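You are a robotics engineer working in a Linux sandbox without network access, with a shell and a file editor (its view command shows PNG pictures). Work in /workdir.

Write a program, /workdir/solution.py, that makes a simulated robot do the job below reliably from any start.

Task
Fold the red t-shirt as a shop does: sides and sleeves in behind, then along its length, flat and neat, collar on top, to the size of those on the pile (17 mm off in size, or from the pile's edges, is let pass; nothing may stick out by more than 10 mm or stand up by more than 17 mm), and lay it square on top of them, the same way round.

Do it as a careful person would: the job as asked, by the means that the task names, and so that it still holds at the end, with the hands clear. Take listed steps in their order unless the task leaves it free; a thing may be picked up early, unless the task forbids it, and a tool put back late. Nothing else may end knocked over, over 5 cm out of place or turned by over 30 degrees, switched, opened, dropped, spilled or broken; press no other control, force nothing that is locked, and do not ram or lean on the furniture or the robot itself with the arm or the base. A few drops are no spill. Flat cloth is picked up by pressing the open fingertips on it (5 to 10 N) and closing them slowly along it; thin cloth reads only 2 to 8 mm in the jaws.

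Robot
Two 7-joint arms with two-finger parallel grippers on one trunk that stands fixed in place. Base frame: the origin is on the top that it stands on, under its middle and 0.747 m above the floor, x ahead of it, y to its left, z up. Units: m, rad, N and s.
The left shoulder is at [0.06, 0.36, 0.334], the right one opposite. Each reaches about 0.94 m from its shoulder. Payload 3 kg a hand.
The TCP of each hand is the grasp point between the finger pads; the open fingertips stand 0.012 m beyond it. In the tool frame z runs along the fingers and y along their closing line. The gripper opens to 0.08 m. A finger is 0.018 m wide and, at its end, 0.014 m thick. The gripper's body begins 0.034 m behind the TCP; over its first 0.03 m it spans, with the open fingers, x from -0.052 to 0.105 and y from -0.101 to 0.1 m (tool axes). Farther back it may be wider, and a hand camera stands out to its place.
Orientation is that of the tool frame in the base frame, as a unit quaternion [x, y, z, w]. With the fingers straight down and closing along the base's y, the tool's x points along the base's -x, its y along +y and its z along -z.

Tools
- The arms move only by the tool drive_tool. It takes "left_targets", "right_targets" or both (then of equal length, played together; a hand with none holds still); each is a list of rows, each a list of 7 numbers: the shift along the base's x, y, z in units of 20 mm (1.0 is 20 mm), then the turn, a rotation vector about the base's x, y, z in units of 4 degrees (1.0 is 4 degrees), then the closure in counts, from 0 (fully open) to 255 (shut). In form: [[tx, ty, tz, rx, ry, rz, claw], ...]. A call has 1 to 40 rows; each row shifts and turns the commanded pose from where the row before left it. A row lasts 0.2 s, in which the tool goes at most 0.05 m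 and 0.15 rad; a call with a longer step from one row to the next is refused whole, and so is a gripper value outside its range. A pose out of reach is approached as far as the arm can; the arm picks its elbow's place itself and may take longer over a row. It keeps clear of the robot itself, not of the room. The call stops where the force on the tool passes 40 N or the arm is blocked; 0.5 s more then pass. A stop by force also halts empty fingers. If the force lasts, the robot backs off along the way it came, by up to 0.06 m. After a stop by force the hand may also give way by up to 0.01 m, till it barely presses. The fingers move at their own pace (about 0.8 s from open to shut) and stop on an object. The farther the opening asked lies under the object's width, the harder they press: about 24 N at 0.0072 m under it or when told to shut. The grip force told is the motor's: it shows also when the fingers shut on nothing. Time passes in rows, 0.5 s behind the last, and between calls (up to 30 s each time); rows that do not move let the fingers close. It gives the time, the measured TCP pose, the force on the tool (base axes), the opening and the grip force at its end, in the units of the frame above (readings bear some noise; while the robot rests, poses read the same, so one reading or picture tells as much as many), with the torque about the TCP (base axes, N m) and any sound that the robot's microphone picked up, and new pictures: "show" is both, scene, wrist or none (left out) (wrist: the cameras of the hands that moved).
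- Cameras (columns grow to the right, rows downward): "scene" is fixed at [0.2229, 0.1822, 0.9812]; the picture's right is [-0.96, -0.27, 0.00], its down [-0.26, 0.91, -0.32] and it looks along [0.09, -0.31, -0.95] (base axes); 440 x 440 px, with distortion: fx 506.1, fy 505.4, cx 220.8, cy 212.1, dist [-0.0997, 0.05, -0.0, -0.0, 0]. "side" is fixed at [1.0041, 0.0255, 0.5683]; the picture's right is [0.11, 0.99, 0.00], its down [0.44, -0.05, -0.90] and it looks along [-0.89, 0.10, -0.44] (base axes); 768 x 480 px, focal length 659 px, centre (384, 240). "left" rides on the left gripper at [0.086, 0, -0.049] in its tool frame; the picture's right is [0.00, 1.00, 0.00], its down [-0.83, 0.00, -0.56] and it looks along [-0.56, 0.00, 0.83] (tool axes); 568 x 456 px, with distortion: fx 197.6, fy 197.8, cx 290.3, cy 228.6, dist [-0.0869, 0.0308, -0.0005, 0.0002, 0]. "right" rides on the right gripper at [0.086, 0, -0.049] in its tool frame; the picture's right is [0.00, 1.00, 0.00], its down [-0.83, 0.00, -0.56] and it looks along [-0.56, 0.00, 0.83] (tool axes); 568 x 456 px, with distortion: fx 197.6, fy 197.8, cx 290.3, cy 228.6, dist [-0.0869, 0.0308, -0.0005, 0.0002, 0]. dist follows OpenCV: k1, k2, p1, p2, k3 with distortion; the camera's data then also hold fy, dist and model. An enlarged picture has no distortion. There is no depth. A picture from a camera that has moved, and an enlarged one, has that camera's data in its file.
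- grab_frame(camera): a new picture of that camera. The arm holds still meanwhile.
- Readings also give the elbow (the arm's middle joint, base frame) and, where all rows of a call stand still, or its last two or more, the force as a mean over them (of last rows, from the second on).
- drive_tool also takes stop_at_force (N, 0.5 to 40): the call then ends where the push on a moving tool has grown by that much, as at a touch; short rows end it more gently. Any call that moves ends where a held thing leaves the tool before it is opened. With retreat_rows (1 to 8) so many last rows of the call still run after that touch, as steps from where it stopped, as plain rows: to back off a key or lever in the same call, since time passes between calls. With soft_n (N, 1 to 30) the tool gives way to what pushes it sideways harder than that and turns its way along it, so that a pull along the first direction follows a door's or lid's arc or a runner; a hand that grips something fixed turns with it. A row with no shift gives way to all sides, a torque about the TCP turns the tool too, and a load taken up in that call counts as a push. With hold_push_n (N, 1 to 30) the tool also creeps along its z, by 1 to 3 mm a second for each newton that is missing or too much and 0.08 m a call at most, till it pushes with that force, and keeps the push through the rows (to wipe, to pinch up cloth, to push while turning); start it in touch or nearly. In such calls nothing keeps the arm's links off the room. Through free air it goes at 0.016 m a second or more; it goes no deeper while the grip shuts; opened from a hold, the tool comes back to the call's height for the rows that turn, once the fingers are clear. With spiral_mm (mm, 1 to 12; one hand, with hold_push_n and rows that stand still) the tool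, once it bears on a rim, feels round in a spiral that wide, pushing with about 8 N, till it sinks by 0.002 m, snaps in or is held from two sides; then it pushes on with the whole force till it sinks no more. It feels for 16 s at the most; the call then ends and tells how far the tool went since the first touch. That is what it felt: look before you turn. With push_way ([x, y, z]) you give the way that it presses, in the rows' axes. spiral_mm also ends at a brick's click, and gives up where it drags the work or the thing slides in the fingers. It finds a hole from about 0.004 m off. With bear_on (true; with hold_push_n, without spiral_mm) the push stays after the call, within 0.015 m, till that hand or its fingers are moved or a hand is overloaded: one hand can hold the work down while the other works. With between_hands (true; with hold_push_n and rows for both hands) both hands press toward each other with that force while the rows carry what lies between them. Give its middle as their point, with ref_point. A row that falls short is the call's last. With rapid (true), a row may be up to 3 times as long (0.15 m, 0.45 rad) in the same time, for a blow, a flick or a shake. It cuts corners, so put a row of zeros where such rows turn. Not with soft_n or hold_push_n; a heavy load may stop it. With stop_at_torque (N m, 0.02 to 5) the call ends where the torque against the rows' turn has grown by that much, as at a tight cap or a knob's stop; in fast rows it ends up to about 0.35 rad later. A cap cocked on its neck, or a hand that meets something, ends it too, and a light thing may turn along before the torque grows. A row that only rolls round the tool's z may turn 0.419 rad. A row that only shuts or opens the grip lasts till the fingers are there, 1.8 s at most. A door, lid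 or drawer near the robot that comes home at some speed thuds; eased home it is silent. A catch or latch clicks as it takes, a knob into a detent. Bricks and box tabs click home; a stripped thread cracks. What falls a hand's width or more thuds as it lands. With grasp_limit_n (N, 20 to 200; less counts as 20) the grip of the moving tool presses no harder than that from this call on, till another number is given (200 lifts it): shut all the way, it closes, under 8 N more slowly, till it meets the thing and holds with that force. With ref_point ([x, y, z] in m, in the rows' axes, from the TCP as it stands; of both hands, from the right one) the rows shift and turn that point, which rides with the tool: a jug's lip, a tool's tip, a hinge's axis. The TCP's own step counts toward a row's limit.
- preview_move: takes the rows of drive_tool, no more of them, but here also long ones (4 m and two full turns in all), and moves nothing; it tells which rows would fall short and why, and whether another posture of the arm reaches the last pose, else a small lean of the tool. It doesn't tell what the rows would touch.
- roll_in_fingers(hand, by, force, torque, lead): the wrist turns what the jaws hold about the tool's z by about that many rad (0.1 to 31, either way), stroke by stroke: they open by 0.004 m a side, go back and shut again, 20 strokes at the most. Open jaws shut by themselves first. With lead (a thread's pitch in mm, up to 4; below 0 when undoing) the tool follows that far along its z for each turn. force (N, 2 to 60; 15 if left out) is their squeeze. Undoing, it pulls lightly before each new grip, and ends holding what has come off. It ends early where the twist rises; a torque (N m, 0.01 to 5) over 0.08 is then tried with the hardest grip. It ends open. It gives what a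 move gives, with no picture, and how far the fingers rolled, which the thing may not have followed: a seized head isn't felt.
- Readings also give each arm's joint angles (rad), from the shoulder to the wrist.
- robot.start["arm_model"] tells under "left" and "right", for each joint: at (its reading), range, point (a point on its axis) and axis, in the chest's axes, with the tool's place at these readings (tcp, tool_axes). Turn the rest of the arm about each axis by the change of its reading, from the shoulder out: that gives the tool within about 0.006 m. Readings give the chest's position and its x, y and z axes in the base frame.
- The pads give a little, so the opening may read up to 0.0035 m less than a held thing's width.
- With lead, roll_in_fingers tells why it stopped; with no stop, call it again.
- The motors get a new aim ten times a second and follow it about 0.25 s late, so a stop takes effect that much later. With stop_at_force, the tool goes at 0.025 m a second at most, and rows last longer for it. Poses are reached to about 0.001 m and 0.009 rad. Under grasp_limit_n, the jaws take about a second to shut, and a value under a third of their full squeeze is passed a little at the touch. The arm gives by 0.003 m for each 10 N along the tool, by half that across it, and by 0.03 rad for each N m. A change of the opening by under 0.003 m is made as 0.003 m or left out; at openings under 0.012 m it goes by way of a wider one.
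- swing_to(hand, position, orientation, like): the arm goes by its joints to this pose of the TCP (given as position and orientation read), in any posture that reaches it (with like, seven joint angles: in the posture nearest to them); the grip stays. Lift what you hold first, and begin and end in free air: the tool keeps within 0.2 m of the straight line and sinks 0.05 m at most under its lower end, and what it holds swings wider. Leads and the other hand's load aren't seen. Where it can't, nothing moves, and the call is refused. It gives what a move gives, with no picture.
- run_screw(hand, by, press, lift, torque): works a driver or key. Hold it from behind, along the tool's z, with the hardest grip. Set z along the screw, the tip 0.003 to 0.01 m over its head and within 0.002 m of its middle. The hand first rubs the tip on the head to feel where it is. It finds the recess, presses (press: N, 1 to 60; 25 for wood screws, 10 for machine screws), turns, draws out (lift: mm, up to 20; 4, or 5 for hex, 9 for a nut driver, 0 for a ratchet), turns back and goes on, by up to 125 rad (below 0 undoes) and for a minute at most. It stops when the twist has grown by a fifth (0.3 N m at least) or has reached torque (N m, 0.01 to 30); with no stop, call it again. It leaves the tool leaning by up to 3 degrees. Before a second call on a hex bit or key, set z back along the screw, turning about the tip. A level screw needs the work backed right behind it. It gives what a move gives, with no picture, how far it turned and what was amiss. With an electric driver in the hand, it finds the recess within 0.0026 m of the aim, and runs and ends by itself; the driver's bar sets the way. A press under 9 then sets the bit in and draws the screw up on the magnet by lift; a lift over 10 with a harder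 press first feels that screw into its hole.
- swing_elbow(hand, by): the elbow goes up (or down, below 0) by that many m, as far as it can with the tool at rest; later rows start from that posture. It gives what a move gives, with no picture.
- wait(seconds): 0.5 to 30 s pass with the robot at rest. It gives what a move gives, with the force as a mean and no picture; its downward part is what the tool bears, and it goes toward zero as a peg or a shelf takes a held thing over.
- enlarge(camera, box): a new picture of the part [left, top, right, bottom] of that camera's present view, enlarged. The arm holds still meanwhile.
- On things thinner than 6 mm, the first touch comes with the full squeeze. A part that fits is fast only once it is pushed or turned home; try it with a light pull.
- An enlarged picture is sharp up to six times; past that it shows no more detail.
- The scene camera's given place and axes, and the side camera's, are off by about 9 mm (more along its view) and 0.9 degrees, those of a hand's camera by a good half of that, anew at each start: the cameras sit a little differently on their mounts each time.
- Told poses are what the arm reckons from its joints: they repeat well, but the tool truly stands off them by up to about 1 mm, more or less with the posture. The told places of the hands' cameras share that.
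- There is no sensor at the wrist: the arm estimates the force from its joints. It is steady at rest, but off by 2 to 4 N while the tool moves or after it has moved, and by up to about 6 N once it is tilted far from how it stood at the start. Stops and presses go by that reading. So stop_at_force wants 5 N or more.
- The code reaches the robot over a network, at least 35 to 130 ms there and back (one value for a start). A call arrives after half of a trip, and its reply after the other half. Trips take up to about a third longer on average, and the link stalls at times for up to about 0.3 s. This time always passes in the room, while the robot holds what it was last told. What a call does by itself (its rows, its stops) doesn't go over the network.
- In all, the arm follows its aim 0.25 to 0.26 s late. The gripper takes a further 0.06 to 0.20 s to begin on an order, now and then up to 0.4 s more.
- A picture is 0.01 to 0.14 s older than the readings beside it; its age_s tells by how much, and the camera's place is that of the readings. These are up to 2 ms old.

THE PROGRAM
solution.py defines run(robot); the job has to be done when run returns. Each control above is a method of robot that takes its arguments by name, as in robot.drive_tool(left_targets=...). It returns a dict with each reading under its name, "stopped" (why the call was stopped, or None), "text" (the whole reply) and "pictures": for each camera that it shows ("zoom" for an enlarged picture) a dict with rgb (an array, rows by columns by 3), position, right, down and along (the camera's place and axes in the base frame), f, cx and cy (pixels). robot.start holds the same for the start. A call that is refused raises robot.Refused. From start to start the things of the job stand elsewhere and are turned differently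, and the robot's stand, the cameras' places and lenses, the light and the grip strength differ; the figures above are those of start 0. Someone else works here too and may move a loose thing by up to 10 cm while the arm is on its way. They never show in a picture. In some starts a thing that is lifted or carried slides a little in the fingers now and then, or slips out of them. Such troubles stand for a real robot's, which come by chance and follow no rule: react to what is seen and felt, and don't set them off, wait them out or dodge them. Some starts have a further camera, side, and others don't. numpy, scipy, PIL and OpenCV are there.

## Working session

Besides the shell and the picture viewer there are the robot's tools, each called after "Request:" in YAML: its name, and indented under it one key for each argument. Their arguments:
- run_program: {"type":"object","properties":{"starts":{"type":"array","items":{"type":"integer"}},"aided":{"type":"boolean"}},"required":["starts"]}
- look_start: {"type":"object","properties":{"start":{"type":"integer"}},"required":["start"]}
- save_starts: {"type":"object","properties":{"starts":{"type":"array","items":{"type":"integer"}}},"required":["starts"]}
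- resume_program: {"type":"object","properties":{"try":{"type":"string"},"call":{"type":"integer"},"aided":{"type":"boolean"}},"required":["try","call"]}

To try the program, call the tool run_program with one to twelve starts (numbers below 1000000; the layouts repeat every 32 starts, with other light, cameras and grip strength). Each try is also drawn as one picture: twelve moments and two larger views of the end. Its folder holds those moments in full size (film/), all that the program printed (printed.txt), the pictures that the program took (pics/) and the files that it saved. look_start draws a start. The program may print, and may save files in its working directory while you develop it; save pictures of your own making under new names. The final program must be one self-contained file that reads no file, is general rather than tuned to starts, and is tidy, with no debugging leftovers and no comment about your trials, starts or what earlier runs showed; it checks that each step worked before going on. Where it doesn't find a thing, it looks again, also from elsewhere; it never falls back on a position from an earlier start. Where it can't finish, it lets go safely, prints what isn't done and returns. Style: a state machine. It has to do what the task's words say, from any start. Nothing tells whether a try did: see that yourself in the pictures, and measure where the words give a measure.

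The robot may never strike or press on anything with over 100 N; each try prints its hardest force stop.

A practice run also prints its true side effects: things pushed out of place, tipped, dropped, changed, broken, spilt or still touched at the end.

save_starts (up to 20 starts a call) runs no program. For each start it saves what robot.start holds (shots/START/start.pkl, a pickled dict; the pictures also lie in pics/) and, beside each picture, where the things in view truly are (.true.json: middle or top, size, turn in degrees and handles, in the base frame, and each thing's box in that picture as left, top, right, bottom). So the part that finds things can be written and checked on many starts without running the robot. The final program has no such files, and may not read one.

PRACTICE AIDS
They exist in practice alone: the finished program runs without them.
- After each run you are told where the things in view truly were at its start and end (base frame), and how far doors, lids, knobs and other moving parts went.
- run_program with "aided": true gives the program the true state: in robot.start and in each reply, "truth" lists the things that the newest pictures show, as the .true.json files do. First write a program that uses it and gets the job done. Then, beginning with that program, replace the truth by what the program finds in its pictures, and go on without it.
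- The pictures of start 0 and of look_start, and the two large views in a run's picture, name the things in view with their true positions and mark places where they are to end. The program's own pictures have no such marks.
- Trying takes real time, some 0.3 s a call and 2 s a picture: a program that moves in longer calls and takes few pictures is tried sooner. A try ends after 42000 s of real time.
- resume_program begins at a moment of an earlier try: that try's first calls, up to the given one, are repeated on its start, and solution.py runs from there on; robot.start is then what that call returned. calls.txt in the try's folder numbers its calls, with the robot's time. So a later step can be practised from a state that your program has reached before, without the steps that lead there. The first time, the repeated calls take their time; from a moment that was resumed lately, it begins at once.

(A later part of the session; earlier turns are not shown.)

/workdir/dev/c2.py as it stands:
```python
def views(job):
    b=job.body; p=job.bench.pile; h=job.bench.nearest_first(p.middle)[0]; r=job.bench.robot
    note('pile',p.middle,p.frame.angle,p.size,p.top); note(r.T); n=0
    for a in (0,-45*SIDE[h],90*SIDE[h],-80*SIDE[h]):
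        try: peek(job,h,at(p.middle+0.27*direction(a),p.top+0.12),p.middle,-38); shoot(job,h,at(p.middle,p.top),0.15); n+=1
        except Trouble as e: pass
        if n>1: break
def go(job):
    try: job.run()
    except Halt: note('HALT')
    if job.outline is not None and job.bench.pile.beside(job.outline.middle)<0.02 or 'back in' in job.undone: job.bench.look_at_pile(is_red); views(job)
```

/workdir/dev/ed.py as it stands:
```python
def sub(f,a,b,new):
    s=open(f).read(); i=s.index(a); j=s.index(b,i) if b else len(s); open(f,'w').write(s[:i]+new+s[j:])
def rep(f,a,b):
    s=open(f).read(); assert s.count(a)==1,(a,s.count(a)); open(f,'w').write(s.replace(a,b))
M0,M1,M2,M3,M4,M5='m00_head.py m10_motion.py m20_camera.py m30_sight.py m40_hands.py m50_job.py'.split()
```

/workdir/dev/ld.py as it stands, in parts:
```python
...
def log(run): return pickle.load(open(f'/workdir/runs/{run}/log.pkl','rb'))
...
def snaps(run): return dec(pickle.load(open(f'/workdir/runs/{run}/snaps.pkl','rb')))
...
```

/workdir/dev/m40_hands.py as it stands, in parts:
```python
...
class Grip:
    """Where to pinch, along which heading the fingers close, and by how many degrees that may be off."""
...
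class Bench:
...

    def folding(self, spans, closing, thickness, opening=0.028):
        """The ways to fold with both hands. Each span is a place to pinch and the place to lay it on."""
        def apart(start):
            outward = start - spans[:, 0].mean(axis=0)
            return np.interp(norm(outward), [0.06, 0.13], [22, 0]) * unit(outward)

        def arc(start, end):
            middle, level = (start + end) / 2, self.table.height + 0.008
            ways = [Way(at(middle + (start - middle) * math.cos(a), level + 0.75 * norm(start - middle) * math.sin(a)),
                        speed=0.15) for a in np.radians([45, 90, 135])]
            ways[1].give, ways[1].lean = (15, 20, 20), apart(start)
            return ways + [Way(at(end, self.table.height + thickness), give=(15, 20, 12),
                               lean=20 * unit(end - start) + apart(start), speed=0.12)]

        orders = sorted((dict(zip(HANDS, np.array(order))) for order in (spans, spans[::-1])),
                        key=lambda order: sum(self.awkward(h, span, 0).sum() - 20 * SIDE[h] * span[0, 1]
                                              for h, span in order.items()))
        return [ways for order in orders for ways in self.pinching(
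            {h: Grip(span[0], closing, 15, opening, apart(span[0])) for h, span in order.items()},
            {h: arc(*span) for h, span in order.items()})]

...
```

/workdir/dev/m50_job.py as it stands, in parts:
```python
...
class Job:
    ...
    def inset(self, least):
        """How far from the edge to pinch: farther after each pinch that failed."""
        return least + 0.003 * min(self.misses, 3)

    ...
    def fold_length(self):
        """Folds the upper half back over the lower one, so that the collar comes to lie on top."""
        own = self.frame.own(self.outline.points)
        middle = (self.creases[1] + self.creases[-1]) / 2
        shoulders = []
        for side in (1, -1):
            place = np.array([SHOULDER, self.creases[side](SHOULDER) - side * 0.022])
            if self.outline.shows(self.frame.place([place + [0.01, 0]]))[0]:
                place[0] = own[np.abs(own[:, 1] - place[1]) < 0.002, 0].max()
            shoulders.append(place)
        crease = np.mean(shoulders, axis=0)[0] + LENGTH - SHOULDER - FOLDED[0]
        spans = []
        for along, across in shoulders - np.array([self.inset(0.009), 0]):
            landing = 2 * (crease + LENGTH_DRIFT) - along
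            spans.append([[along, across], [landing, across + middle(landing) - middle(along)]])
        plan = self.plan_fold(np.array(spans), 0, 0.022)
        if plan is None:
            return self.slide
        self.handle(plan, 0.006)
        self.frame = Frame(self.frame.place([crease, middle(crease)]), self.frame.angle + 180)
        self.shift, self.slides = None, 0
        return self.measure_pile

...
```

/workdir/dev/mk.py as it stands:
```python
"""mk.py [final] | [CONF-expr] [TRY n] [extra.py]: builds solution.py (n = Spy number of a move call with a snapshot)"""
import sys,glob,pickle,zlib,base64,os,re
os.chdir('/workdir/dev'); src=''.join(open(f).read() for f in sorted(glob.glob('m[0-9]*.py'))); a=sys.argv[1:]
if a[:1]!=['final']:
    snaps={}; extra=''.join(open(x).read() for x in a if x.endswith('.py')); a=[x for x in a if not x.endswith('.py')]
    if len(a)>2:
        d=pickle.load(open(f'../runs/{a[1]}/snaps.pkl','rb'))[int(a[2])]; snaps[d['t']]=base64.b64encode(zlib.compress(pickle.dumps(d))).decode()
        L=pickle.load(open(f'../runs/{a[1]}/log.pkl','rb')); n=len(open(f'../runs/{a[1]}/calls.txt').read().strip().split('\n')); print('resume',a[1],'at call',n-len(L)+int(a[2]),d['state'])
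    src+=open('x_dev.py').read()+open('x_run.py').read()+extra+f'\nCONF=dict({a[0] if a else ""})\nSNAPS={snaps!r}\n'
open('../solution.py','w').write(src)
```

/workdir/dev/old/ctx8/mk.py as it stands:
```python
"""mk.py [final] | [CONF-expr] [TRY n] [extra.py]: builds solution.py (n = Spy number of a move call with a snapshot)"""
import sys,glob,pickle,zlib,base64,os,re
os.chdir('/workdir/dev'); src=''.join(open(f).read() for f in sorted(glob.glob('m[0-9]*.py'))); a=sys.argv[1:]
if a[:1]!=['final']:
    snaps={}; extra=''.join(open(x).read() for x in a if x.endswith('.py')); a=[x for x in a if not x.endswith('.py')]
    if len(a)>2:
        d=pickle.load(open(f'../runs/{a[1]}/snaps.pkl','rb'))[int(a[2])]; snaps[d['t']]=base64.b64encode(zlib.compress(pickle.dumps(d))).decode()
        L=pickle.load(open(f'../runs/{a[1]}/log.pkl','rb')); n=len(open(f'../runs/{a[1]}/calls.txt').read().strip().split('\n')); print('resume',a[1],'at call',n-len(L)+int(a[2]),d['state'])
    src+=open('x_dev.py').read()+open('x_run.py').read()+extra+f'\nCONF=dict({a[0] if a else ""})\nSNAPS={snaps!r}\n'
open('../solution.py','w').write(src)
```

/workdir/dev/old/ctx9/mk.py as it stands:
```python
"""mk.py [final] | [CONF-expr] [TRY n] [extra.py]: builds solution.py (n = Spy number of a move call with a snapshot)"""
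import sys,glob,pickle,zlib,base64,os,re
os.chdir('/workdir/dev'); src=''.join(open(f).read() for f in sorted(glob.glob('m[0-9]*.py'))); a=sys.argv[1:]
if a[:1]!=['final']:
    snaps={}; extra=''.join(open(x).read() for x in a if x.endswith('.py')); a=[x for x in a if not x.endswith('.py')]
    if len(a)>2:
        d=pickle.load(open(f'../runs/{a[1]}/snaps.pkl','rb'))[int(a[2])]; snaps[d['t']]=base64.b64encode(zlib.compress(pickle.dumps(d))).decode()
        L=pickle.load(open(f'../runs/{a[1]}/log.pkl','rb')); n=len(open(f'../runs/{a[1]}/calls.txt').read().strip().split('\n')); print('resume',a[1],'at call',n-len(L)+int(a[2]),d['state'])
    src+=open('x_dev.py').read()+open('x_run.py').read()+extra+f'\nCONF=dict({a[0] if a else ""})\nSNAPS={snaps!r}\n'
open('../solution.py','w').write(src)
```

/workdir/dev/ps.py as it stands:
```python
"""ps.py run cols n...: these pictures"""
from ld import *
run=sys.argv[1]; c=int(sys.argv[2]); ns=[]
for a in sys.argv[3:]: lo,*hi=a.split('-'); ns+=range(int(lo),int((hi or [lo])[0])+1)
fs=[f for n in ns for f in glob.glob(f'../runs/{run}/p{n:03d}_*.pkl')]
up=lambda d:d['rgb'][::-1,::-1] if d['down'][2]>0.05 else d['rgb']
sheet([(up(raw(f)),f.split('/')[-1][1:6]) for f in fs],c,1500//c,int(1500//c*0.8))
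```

View /workdir/v/a.png

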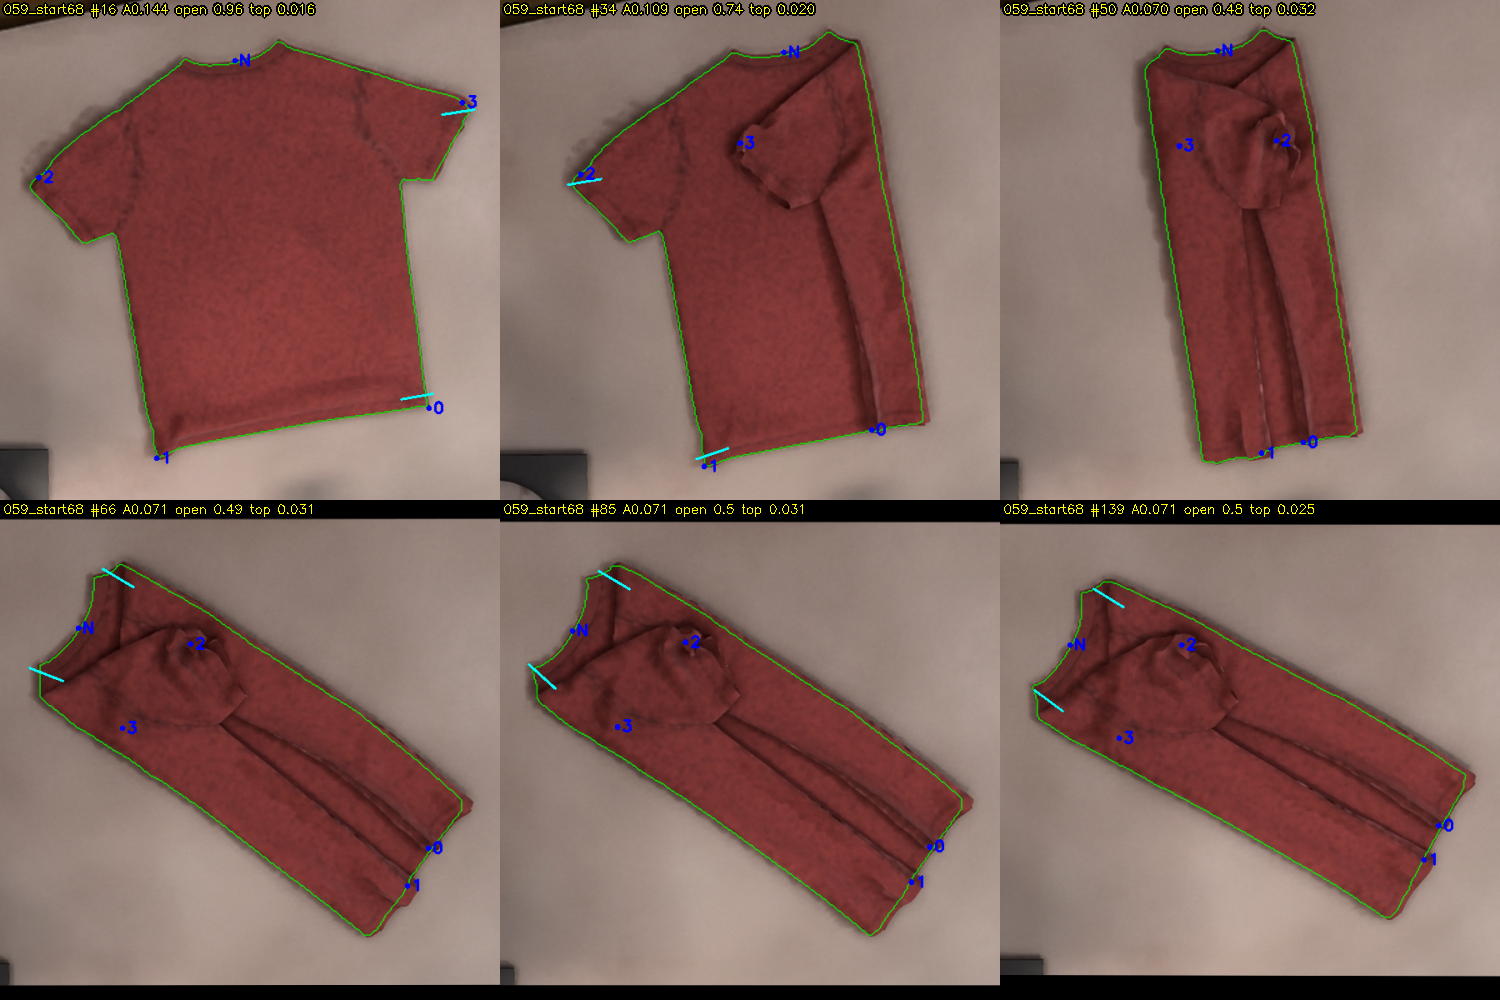

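```bash
cd /workdir/dev; python3 - <<'E'
from ed import *
rep(M5,"- side * 0.022])","- side * 0.016])")
rep(M5,"[self.inset(0.009), 0]","[self.inset(0.027), 0]")
rep(M4,"def folding(self, spans, closing, thickness, opening=0.028):","def folding(self, spans, closing, thickness):")
rep(M4,"Grip(span[0], closing, 15, opening, apart(span[0]))","Grip(span[0], closing, 15, 0.026, apart(span[0]))")
E
python3 mk.py "go=go,most=dict(recover=2,inspect=0)" 059_start68 62 c2.py
```

```text
resume 059_start68 at call 196 fold_length
```

Request:
resume_program:
  try: "059_start68"
  call: 196
  aided: true

```text
start 68: the program ran to its end; ended at 518 s after 146 calls; force stops 0; side effects: none; picture: runs/060_start68/film.png
truly, at the start (base frame, m): red t-shirt middle [0.212, -0.065, 0.018], its own corners (two of the hem, then the upper outer ends) [[0.169, -0.1, -0.001], [0.215, -0.058, -0.002], [0.259, -0.117, -0.002], [0.142, 0.036, -0.002]], the middle of its top edge [0.248, -0.02, -0.002], 22% lying open; folded blue t-shirt middle [0.342, -0.422, 0.048], turned -82.0 degrees; folded yellow t-shirt middle [0.353, -0.425, 0.027], turned -81.0 degrees; folded green t-shirt middle [0.347, -0.423, 0.007], turned -84.0 degrees
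truly, at the end (base frame, m): red t-shirt middle [0.333, -0.431, 0.071], its own corners (two of the hem, then the upper outer ends) [[0.411, -0.394, 0.062], [0.411, -0.443, 0.063], [0.35, -0.474, 0.068], [0.387, -0.483, 0.073]], the middle of its top edge [0.439, -0.408, 0.061], 25% lying open; folded blue t-shirt middle [0.348, -0.421, 0.048], turned -82.0 degrees; folded yellow t-shirt middle [0.358, -0.424, 0.027], turned -81.0 degrees; folded green t-shirt middle [0.351, -0.422, 0.007], turned -84.0 degrees
edges beyond those of the pile, in mm: [[3, 2], [15, -5]]
Done: the red t-shirt lies folded on the pile.
```

```bash
cd /workdir/dev; cut -c1-200 ../runs/060_start68/notes.txt; cat fin.py; tail -3 ../runs/060_start68/notes.txt | cut -c1-900; python3 ov.py 3 060_start68:0,1,-1;  cp ../v/a.png ../v/b.png; python3 ps.py 060_start68 3 $(ls ../runs/060_start68/p*zoom.pkl | tail -3 | sed 's/.*\/p0*\([0-9]*\)_.*/\1/'); python3 -c "
import cv2,numpy as np
a,b=cv2.imread('/workdir/v/a.png'),cv2.imread('/workdir/v/b.png'); cv2.imwrite('/workdir/v/a.png',np.vstack([b,a]))"
```

```text
#0 (m0) check_folds t 313.3 w 0 open 0.49 top 0.028
#4 (m0) fold_length t 313.3 w 2 open 0.49 top 0.028
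   plan 1 cost 9.3 l [0.431, 0.21][-46, -8]->[0.207, -0.108, 0.019][-44, -11, -16] r [0.538, 0.133][150, -14]->[0.315, -0.183, 0.019][166, -24, 15]
   press l z0.0032 y0.0032 F[-1.3, 0.2, 9.1] r z0.0037 y0.0037 F[-0.1, -2.9, 4.4]
   shut 0.002 0.004
#17 (m17) measure_pile t 335.9 w 141 open 0.26 top 0.037
#28 (m26) check_packet t 348.0 w 157 open 0.26 top 0.037
#33 (m29) slide t 352.8 w 168 open 0.26 top 0.037
   plan 0 cost 5.4 l [0.327, -0.001][-72, -13]->[0.279, 0.056, -0.003][-2, -13, 0] r [0.303, -0.169][-26, 30]->[0.429, -0.024, -0.003][44, 30, 0]
#43 (m43) check_packet t 374.6 w 268 open 0.26 top 0.036
#49 (m45) fetch_pile t 381.0 w 276 open 0.26 top 0.036
   plan 0 cost 0.2 r [0.342, -0.422][-2, 18]->[0.406, -0.315, 0.063][-2, 18, 0]
#63 (m61) measure_pile t 398.8 w 297 open 0.26 top 0.036
#73 (m71) check_packet t 406.3 w 304 open 0.26 top 0.036
#78 (m74) carry t 407.9 w 309 open 0.26 top 0.036
   plan 2 cost 14.2 l [0.361, 0.095][-150, -20]->[0.327, -0.29, 0.077][-80, -19, 0] r [0.273, 0.05][39, -14]->[0.344, -0.389, 0.077][107, -20, -1]
   press l z0.0078 y0.0018 F[-0.7, 0.1, 4.6] r z0.0098 y0.0013 F[1.7, -0.8, 2.7]
STOP 88 stopped in row 11 (left hand): the held thing left the tool; the commanded pose is now the measured one
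   shut 0.017 0.016
   press l z0.0094 y0.0000 F[0.2, -2.8, 3.0] r z0.0094 y0.0000 F[0.2, -0.1, 3.5]
   shut 0.01 0.011
#91 (m91) pat t 442.9 w 687 open 0.24 top 0.1
   plan 0 cost 0.1 r [0.438, -0.322][10, 8]->[0.438, -0.322, 0.063][10, 8, 0]
   plan 0 cost 0.1 r [0.374, -0.333][10, 15]->[0.374, -0.333, 0.063][10, 15, 0]
   plan 0 cost 0.1 r [0.311, -0.303][10, 25]->[0.311, -0.303, 0.063][10, 25, 0]
   plan 0 cost 0.2 r [0.324, -0.382][10, 24]->[0.324, -0.382, 0.063][10, 24, 0]
#122 (m122) check_pile t 481.9 w 1034 open 0.26 top 0.091
PRINT edges beyond those of the pile, in mm: [[3, 2], [15, -5]]
#125 (m123) finish t 484.2 w 1037 open 0.26 top 0.091
#125 (m123) return_pile t 484.2 w 1037 open 0.26 top 0.091
   plan 0 cost 0.3 r [0.397, -0.329][-4, 18]->[0.338, -0.429, 0.063][-4, 18, 0]
#138 (m136) finish t 501.4 w 1182 open 0.25 top 0.093
PRINT Done: the red t-shirt lies folded on the pile.
pile [0.342, -0.428] 9.599 [0.217, 0.175] 0.063
{'name': 'red t-shirt', 'centre': [0.333, -0.431, 0.071], 'corners': [[0.458, -0.491, 0.065], [0.425, -0.324, 0.067], [0.229, -0.362, 0.077], [0.254, -0.517, 0.07]], 'top_z': 0.093, 'own_corners': [[0
END t 517.8 w 1197
"""fin.py run...: last three zooms, first rectified"""
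from top import *
ims=[]
for run in sys.argv[1:]:
    L=log(run); z=[e for e in L if e['call']=='enlarge'][-3:]; p,b=P(run,z[0]['n'],z[0]['kw']['camera']); T=[t for e in L for t in e.get('truth') or [] if t['name']=='red t-shirt'][-1]
    ims+=[(rect(p,b['pile'].frame,b['pile'].top+0.016),f"{run} top {T['top_z']-b['pile'].top:.3f}")]+[raw(f"../runs/{run}/p{e['n']:03d}_zoom.pkl")['rgb'][::-1,::-1] for e in z[1:]]
sheet(ims,3,450,360)
pile [0.342, -0.428] 9.599 [0.217, 0.175] 0.063
{'name': 'red t-shirt', 'centre': [0.333, -0.431, 0.071], 'corners': [[0.458, -0.491, 0.065], [0.425, -0.324, 0.067], [0.229, -0.362, 0.077], [0.254, -0.517, 0.07]], 'top_z': 0.093, 'own_corners': [[0.411, -0.394, 0.062], [0.411, -0.443, 0.063], [0.35, -0.474, 0.068], [0.387, -0.483, 0.073]], 'lies_open': 0.25, 'neck': [0.439, -0.408, 0.061]}
END t 517.8 w 1197
```

View /workdir/v/a.png

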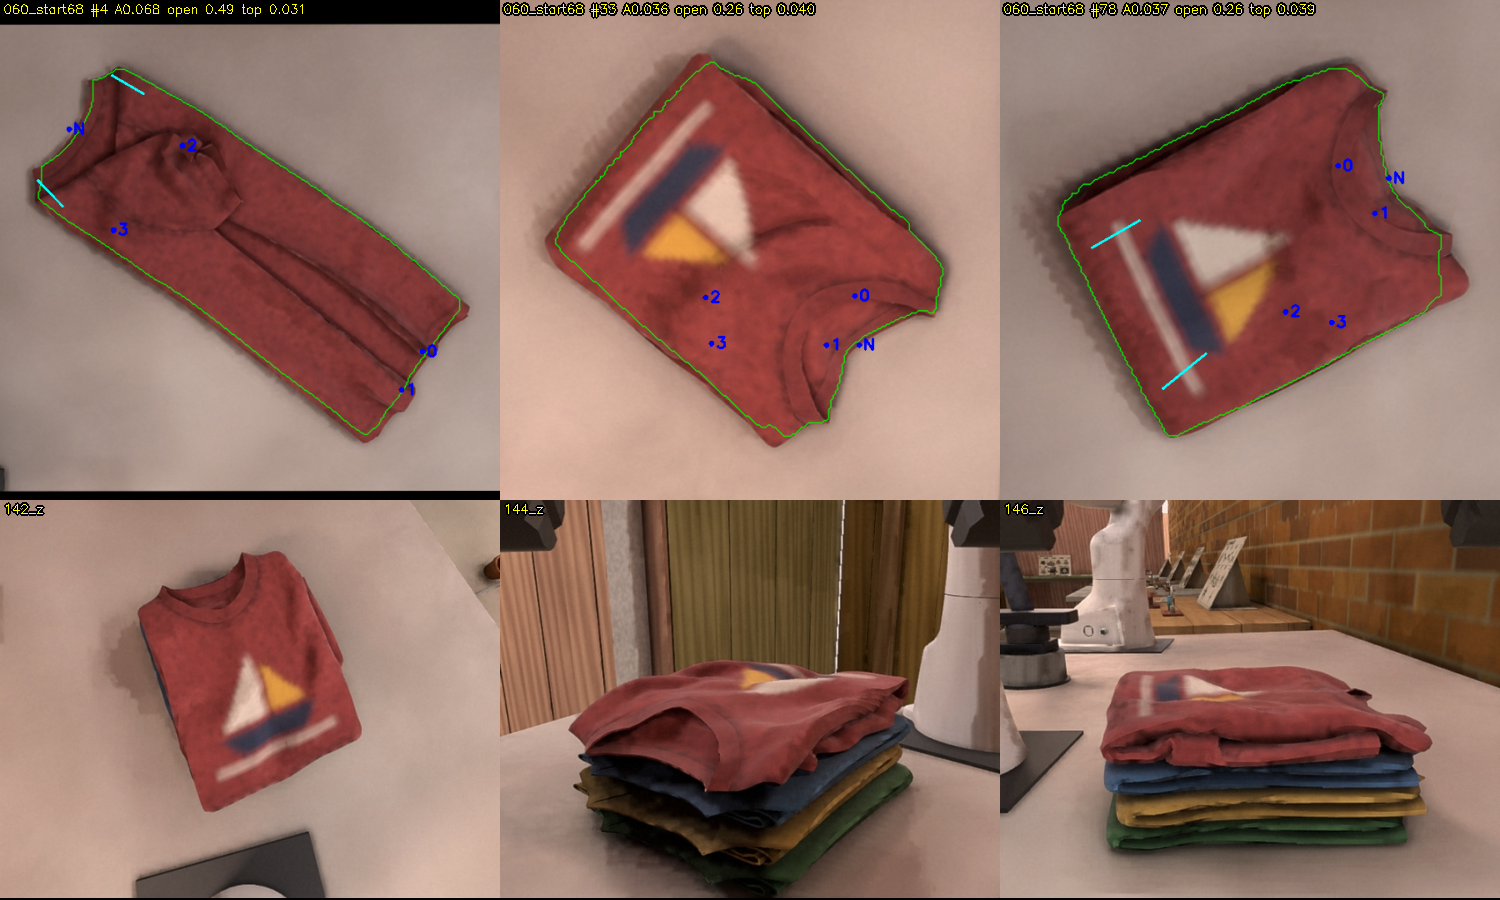

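```bash
cd /workdir/dev; cat top.py; python3 - <<'E'
from ld import *
L=log('060_start68'); last={}
for e in L:
    for t in e.get('truth') or []:
        if 'blue' in t['name'] and t!=last.get('b'): last['b']=t; print(e['n'],{k:v for k,v in t.items() if k!='name'})
        if 'red' in t['name'] and t!=last.get('r'): last['r']=t; print(e['n'],t['corners'],t['own_corners'][:2],t['neck'])
sn=snaps('060_start68')
for k,s in sn.items(): p=s['bench']['pile']; f=s['job']['frame']; print(k,s['state'],p.middle.round(4),round(p.frame.angle,1),p.size.round(3),round(p.top,4),f.origin.round(3),round(f.angle,1))
E
```

```text
"""top.py run:n:hand:z ... : rectified picture in the pile's frame with widths"""
from ld import *
def P(run,n,h):
    L=log(run); b=list(snaps(run).values())[-1]['bench']; p=pic(glob.glob(f'../runs/{run}/p{n:03d}_*.pkl')[0]); m=[x for x in L[:n] if h+'_orientation' in x]
    p.position+=S.rotation(pose(m[-1],h))@b['camera_shifts'][h]; return p,b
def rect(p,f,z):
    g=S.Grid((-0.04,-0.15),(0.28,0.15),0.0007); xy=f.place(g.xy); px=p.project(np.dstack([xy,np.full(g.shape,z)])).astype(np.float32)
    im=cv2.remap(p.rgb,px[...,0],px[...,1],cv2.INTER_LINEAR); t=S.tones(im,np.ones(g.shape,bool)); m=S.largest_patch(S.is_red(*t))
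    if m.sum()<20000: m=S.largest_patch(S.is_blue(*t))
    q=g.xy[m]; print('along',np.round([q[:,0].min(),q[:,0].max()],3),'across',np.round([q[:,1].min(),q[:,1].max()],3),'widths',[round(float(np.ptp(q[abs(q[:,0]-a)<.002,1])),3) for a in q[:,0].min()+np.arange(0.02,0.2,0.025)])
    cv2.rectangle(im,tuple(np.int32(g.index([-.005,-.0945])[::-1])),tuple(np.int32(g.index([.224,.0945])[::-1])),(0,255,0),1); return im[::-1,::-1]
if __name__=='__main__':
    ims=[]
    for a in sys.argv[1:]:
        run,n,h,z,*f=a.split(':'); p,b=P(run,int(n),dict(l='left',r='right')[h]); f=[float(x) for x in f]
        ims.append((rect(p,S.Frame(f[:2],f[2]) if f else b['pile'].frame,float(z)),a))
    sheet(ims,min(4,len(ims)),375,400)
1 [[0.321, -0.195, 0.007], [0.559, 0.146, 0.003], [0.425, 0.23, 0.005], [0.184, -0.096, 0.001]] [[0.274, -0.159, 0.013], [0.236, -0.138, 0.015]] [0.494, 0.191, -0.002]
9 [[0.321, -0.195, 0.007], [0.56, 0.146, 0.001], [0.425, 0.229, 0.005], [0.184, -0.096, 0.001]] [[0.274, -0.159, 0.013], [0.236, -0.138, 0.015]] [0.494, 0.191, -0.002]
10 [[0.321, -0.195, 0.007], [0.56, 0.145, 0.0], [0.425, 0.229, 0.003], [0.184, -0.096, 0.001]] [[0.274, -0.159, 0.013], [0.236, -0.138, 0.015]] [0.494, 0.191, -0.002]
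11 [[0.321, -0.195, 0.007], [0.559, 0.144, -0.001], [0.457, 0.232, -0.002], [0.184, -0.096, 0.001]] [[0.274, -0.159, 0.013], [0.236, -0.138, 0.015]] [0.494, 0.191, -0.002]
12 [[0.321, -0.195, 0.007], [0.559, 0.144, -0.003], [0.426, 0.228, 0.0], [0.184, -0.096, 0.001]] [[0.274, -0.159, 0.013], [0.236, -0.138, 0.015]] [0.494, 0.191, -0.002]
13 [[0.321, -0.195, 0.007], [0.559, 0.144, -0.003], [0.426, 0.228, 0.0], [0.184, -0.096, 0.001]] [[0.274, -0.159, 0.013], [0.236, -0.138, 0.015]] [0.494, 0.191, -0.002]
14 [[0.321, -0.195, 0.007], [0.559, 0.144, -0.003], [0.427, 0.228, -0.002], [0.184, -0.096, 0.001]] [[0.274, -0.159, 0.013], [0.236, -0.138, 0.015]] [0.494, 0.191, -0.002]
15 [[0.327, -0.19, 0.008], [0.558, 0.157, -0.002], [0.435, 0.229, 0.007], [0.189, -0.093, 0.002]] [[0.279, -0.155, 0.013], [0.244, -0.136, 0.016]] [0.505, 0.186, 0.001]
16 [[0.324, -0.196, -0.002], [0.433, -0.062, 0.025], [0.309, 0.044, 0.005], [0.187, -0.092, -0.002]] [[0.274, -0.159, 0.012], [0.243, -0.138, 0.012]] [0.278, -0.131, 0.029]
16 {'centre': [0.342, -0.422, 0.048], 'size': [0.189, 0.229, 0.021], 'yaw': -82.0, 'tilt': 0, 'foot_top_z': [0.038, 0.059]}
17 [[0.294, -0.218, 0.003], [0.434, -0.061, 0.024], [0.309, 0.045, 0.004], [0.179, -0.106, 0.018]] [[0.274, -0.158, 0.01], [0.241, -0.139, 0.012]] [0.241, -0.161, -0.002]
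38 [[0.295, -0.217, 0.0], [0.434, -0.06, 0.023], [0.31, 0.045, 0.001], [0.179, -0.107, 0.018]] [[0.274, -0.158, 0.01], [0.241, -0.139, 0.012]] [0.242, -0.161, -0.002]
39 [[0.295, -0.217, -0.001], [0.434, -0.06, 0.023], [0.31, 0.045, 0.001], [0.179, -0.107, 0.018]] [[0.274, -0.158, 0.009], [0.241, -0.139, 0.012]] [0.242, -0.161, -0.002]
40 [[0.294, -0.217, -0.002], [0.434, -0.06, 0.023], [0.31, 0.045, 0.001], [0.179, -0.107, 0.018]] [[0.275, -0.159, 0.009], [0.242, -0.139, 0.012]] [0.242, -0.161, -0.002]
41 [[0.294, -0.218, -0.002], [0.434, -0.061, 0.012], [0.31, 0.045, 0.001], [0.179, -0.107, 0.018]] [[0.275, -0.159, 0.009], [0.242, -0.139, 0.012]] [0.242, -0.161, -0.002]
42 [[0.293, -0.218, -0.002], [0.434, -0.061, 0.012], [0.311, 0.045, 0.001], [0.179, -0.108, 0.018]] [[0.275, -0.159, 0.008], [0.242, -0.139, 0.012]] [0.242, -0.162, -0.002]
43 [[0.325, -0.121, 0.019], [0.47, -0.057, 0.007], [0.373, 0.134, 0.022], [0.231, 0.058, 0.0]] [[0.407, -0.05, 0.009], [0.376, -0.074, 0.011]] [0.399, -0.083, -0.002]
59 {'centre': [0.342, -0.422, 0.048], 'size': [0.189, 0.229, 0.021], 'yaw': -82.0, 'tilt': 0, 'foot_top_z': [0.037, 0.058]}
60 {'centre': [0.398, -0.329, 0.048], 'size': [0.189, 0.229, 0.021], 'yaw': -81.0, 'tilt': 0, 'foot_top_z': [0.038, 0.059]}
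83 [[0.325, -0.121, 0.018], [0.47, -0.056, 0.008], [0.374, 0.133, 0.011], [0.231, 0.058, 0.0]] [[0.407, -0.05, 0.009], [0.376, -0.074, 0.012]] [0.399, -0.083, -0.002]
84 [[0.324, -0.121, 0.018], [0.47, -0.056, 0.008], [0.374, 0.133, 0.012], [0.231, 0.058, 0.0]] [[0.407, -0.05, 0.009], [0.376, -0.074, 0.012]] [0.398, -0.083, -0.002]
85 [[0.324, -0.121, 0.019], [0.47, -0.056, 0.009], [0.374, 0.133, 0.013], [0.231, 0.058, 0.001]] [[0.407, -0.049, 0.009], [0.376, -0.074, 0.012]] [0.398, -0.082, -0.002]
86 [[0.324, -0.121, 0.019], [0.469, -0.056, 0.009], [0.375, 0.132, 0.013], [0.231, 0.058, 0.001]] [[0.407, -0.049, 0.01], [0.376, -0.073, 0.012]] [0.398, -0.082, -0.002]
87 [[0.324, -0.121, 0.019], [0.469, -0.056, 0.009], [0.377, 0.131, 0.013], [0.231, 0.059, 0.002]] [[0.407, -0.049, 0.01], [0.376, -0.074, 0.012]] [0.398, -0.082, -0.002]
88 [[0.311, -0.098, 0.019], [0.459, -0.025, 0.011], [0.375, 0.123, 0.005], [0.243, 0.046, -0.003]] [[0.396, -0.026, 0.009], [0.367, -0.052, 0.013]] [0.387, -0.057, 0.0]
89 [[0.309, -0.094, 0.019], [0.457, -0.02, 0.01], [0.38, 0.12, 0.009], [0.241, 0.027, 0.002]] [[0.394, -0.023, 0.009], [0.365, -0.049, 0.013]] [0.385, -0.054, 0.0]
90 [[0.347, -0.426, 0.06], [0.498, -0.398, 0.078], [0.461, -0.224, 0.066], [0.311, -0.263, 0.069]] [[0.457, -0.297, 0.067], [0.46, -0.345, 0.065]] [0.479, -0.308, 0.061]
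91 [[0.318, -0.424, 0.081], [0.509, -0.389, 0.067], [0.468, -0.223, 0.059], [0.288, -0.267, 0.086]] [[0.459, -0.297, 0.065], [0.461, -0.345, 0.063]] [0.486, -0.306, 0.06]
94 [[0.318, -0.424, 0.081], [0.51, -0.389, 0.066], [0.475, -0.227, 0.065], [0.288, -0.267, 0.086]] [[0.459, -0.297, 0.063], [0.461, -0.346, 0.061]] [0.487, -0.305, 0.06]
95 [[0.318, -0.424, 0.081], [0.51, -0.389, 0.066], [0.475, -0.227, 0.065], [0.288, -0.267, 0.086]] [[0.459, -0.297, 0.063], [0.461, -0.346, 0.06]] [0.487, -0.305, 0.061]
96 [[0.318, -0.424, 0.081], [0.51, -0.389, 0.066], [0.475, -0.226, 0.065], [0.288, -0.267, 0.086]] [[0.46, -0.297, 0.062], [0.461, -0.346, 0.06]] [0.488, -0.304, 0.061]
97 [[0.318, -0.424, 0.081], [0.51, -0.389, 0.067], [0.475, -0.226, 0.065], [0.288, -0.267, 0.086]] [[0.46, -0.297, 0.063], [0.461, -0.346, 0.06]] [0.49, -0.303, 0.061]
98 [[0.318, -0.424, 0.081], [0.51, -0.389, 0.067], [0.475, -0.226, 0.065], [0.288, -0.267, 0.086]] [[0.46, -0.297, 0.063], [0.461, -0.346, 0.06]] [0.491, -0.303, 0.06]
99 [[0.316, -0.424, 0.08], [0.512, -0.393, 0.067], [0.471, -0.225, 0.059], [0.289, -0.267, 0.086]] [[0.461, -0.3, 0.063], [0.462, -0.349, 0.063]] [0.492, -0.308, 0.061]
101 [[0.316, -0.424, 0.08], [0.512, -0.393, 0.067], [0.471, -0.225, 0.059], [0.289, -0.267, 0.086]] [[0.461, -0.3, 0.063], [0.461, -0.349, 0.063]] [0.492, -0.308, 0.061]
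102 [[0.317, -0.424, 0.08], [0.511, -0.393, 0.067], [0.471, -0.225, 0.059], [0.289, -0.267, 0.087]] [[0.461, -0.3, 0.063], [0.461, -0.349, 0.063]] [0.492, -0.308, 0.061]
103 [[0.317, -0.424, 0.08], [0.511, -0.393, 0.067], [0.471, -0.225, 0.059], [0.29, -0.268, 0.088]] [[0.461, -0.3, 0.063], [0.461, -0.349, 0.063]] [0.492, -0.308, 0.061]
104 [[0.317, -0.424, 0.081], [0.511, -0.393, 0.067], [0.471, -0.225, 0.06], [0.29, -0.268, 0.088]] [[0.461, -0.3, 0.063], [0.461, -0.349, 0.063]] [0.492, -0.308, 0.061]
105 [[0.317, -0.424, 0.081], [0.51, -0.393, 0.066], [0.471, -0.225, 0.06], [0.291, -0.268, 0.089]] [[0.461, -0.3, 0.063], [0.461, -0.349, 0.064]] [0.492, -0.308, 0.061]
106 [[0.316, -0.431, 0.08], [0.513, -0.397, 0.066], [0.471, -0.23, 0.059], [0.288, -0.275, 0.085]] [[0.461, -0.305, 0.063], [0.462, -0.354, 0.063]] [0.492, -0.313, 0.061]
106 {'centre': [0.398, -0.334, 0.048], 'size': [0.189, 0.229, 0.021], 'yaw': -81.0, 'tilt': 0, 'foot_top_z': [0.038, 0.059]}
108 [[0.316, -0.431, 0.08], [0.513, -0.397, 0.065], [0.471, -0.23, 0.059], [0.286, -0.275, 0.077]] [[0.461, -0.305, 0.063], [0.462, -0.354, 0.063]] [0.492, -0.313, 0.061]
109 [[0.316, -0.431, 0.08], [0.513, -0.397, 0.065], [0.471, -0.23, 0.059], [0.286, -0.276, 0.077]] [[0.461, -0.305, 0.063], [0.462, -0.354, 0.063]] [0.492, -0.313, 0.061]
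110 [[0.316, -0.43, 0.08], [0.513, -0.397, 0.066], [0.471, -0.23, 0.059], [0.286, -0.276, 0.075]] [[0.461, -0.305, 0.063], [0.462, -0.354, 0.063]] [0.492, -0.313, 0.061]
111 [[0.316, -0.43, 0.08], [0.513, -0.397, 0.066], [0.471, -0.23, 0.059], [0.285, -0.276, 0.074]] [[0.461, -0.305, 0.063], [0.462, -0.354, 0.063]] [0.492, -0.313, 0.061]
112 [[0.316, -0.43, 0.08], [0.513, -0.397, 0.066], [0.471, -0.23, 0.059], [0.285, -0.276, 0.073]] [[0.461, -0.305, 0.063], [0.462, -0.354, 0.063]] [0.492, -0.313, 0.061]
113 [[0.316, -0.43, 0.08], [0.513, -0.397, 0.066], [0.471, -0.23, 0.059], [0.284, -0.276, 0.073]] [[0.461, -0.305, 0.063], [0.462, -0.354, 0.063]] [0.492, -0.313, 0.061]
114 [[0.315, -0.431, 0.079], [0.513, -0.397, 0.066], [0.471, -0.23, 0.059], [0.28, -0.277, 0.076]] [[0.461, -0.305, 0.063], [0.462, -0.354, 0.063]] [0.492, -0.313, 0.061]
116 [[0.311, -0.432, 0.071], [0.513, -0.397, 0.066], [0.471, -0.23, 0.059], [0.28, -0.277, 0.076]] [[0.461, -0.305, 0.063], [0.462, -0.354, 0.063]] [0.492, -0.313, 0.061]
117 [[0.311, -0.432, 0.07], [0.513, -0.397, 0.066], [0.471, -0.23, 0.059], [0.28, -0.278, 0.076]] [[0.461, -0.305, 0.063], [0.462, -0.354, 0.063]] [0.492, -0.313, 0.061]
118 [[0.311, -0.432, 0.07], [0.513, -0.397, 0.066], [0.471, -0.23, 0.059], [0.28, -0.278, 0.077]] [[0.461, -0.305, 0.063], [0.462, -0.354, 0.063]] [0.492, -0.313, 0.061]
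119 [[0.31, -0.432, 0.07], [0.513, -0.397, 0.066], [0.471, -0.23, 0.059], [0.279, -0.279, 0.078]] [[0.461, -0.305, 0.063], [0.462, -0.354, 0.063]] [0.492, -0.313, 0.061]
120 [[0.311, -0.432, 0.069], [0.513, -0.397, 0.066], [0.471, -0.23, 0.059], [0.279, -0.28, 0.079]] [[0.461, -0.305, 0.063], [0.462, -0.354, 0.063]] [0.492, -0.313, 0.061]
121 [[0.311, -0.432, 0.068], [0.513, -0.397, 0.066], [0.471, -0.23, 0.06], [0.279, -0.28, 0.081]] [[0.461, -0.305, 0.063], [0.462, -0.354, 0.063]] [0.492, -0.313, 0.061]
122 [[0.309, -0.433, 0.07], [0.513, -0.397, 0.066], [0.471, -0.23, 0.059], [0.279, -0.278, 0.076]] [[0.461, -0.305, 0.063], [0.462, -0.354, 0.063]] [0.492, -0.313, 0.061]
129 [[0.309, -0.433, 0.07], [0.513, -0.397, 0.066], [0.471, -0.23, 0.059], [0.279, -0.278, 0.076]] [[0.461, -0.305, 0.063], [0.462, -0.354, 0.063]] [0.492, -0.313, 0.061]
130 [[0.309, -0.433, 0.071], [0.513, -0.397, 0.066], [0.471, -0.23, 0.059], [0.279, -0.278, 0.076]] [[0.461, -0.305, 0.063], [0.462, -0.354, 0.063]] [0.492, -0.313, 0.061]
131 [[0.309, -0.433, 0.071], [0.513, -0.397, 0.066], [0.471, -0.23, 0.059], [0.279, -0.278, 0.077]] [[0.461, -0.305, 0.063], [0.462, -0.354, 0.063]] [0.492, -0.313, 0.061]
132 [[0.309, -0.433, 0.071], [0.513, -0.397, 0.066], [0.471, -0.23, 0.06], [0.279, -0.278, 0.077]] [[0.461, -0.305, 0.063], [0.462, -0.354, 0.063]] [0.492, -0.313, 0.061]
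133 [[0.309, -0.433, 0.071], [0.513, -0.397, 0.066], [0.471, -0.23, 0.06], [0.279, -0.278, 0.077]] [[0.461, -0.305, 0.063], [0.462, -0.354, 0.063]] [0.492, -0.313, 0.061]
134 [[0.309, -0.433, 0.071], [0.513, -0.397, 0.066], [0.471, -0.23, 0.06], [0.279, -0.278, 0.077]] [[0.461, -0.305, 0.063], [0.462, -0.354, 0.064]] [0.492, -0.313, 0.061]
135 [[0.458, -0.491, 0.065], [0.425, -0.324, 0.067], [0.229, -0.362, 0.077], [0.254, -0.517, 0.07]] [[0.411, -0.394, 0.062], [0.411, -0.443, 0.063]] [0.439, -0.408, 0.061]
135 {'centre': [0.348, -0.421, 0.048], 'size': [0.189, 0.229, 0.021], 'yaw': -82.0, 'tilt': 0, 'foot_top_z': [0.038, 0.059]}
0 check_folds [ 0.3449 -0.4299] 8.6 [0.213 0.173] 0.055 [ 0.256 -0.152] 54.8
17 measure_pile [ 0.3449 -0.4299] 8.6 [0.213 0.173] 0.055 [0.374 0.015] 234.9
26 check_packet [ 0.3418 -0.4222] 8.3 [0.217 0.175] 0.0625 [0.374 0.015] 234.9
29 slide [ 0.3418 -0.4222] 8.3 [0.217 0.175] 0.0625 [ 0.375 -0.005] 229.0
43 check_packet [ 0.3418 -0.4222] 8.3 [0.217 0.175] 0.0625 [0.3 0.1] 299.0
45 fetch_pile [ 0.3418 -0.4222] 8.3 [0.217 0.175] 0.0625 [0.303 0.1  ] 297.1
61 measure_pile [ 0.3939 -0.3293] 8.3 [0.217 0.175] 0.0625 [0.303 0.1  ] 297.1
71 check_packet [ 0.397  -0.3292] 9.6 [0.217 0.175] 0.0628 [0.303 0.1  ] 297.1
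74 carry [ 0.397  -0.3292] 9.6 [0.217 0.175] 0.0628 [0.303 0.1  ] 297.2
91 pat [ 0.397  -0.3292] 9.6 [0.217 0.175] 0.0628 [0.303 0.1  ] 297.2
122 check_pile [ 0.397  -0.3292] 9.6 [0.217 0.175] 0.0628 [0.303 0.1  ] 297.2
123 finish [ 0.397  -0.3292] 9.6 [0.217 0.175] 0.0628 [0.303 0.1  ] 297.2
136 finish [ 0.342  -0.4279] 9.6 [0.217 0.175] 0.0628 [0.303 0.1  ] 297.2
```

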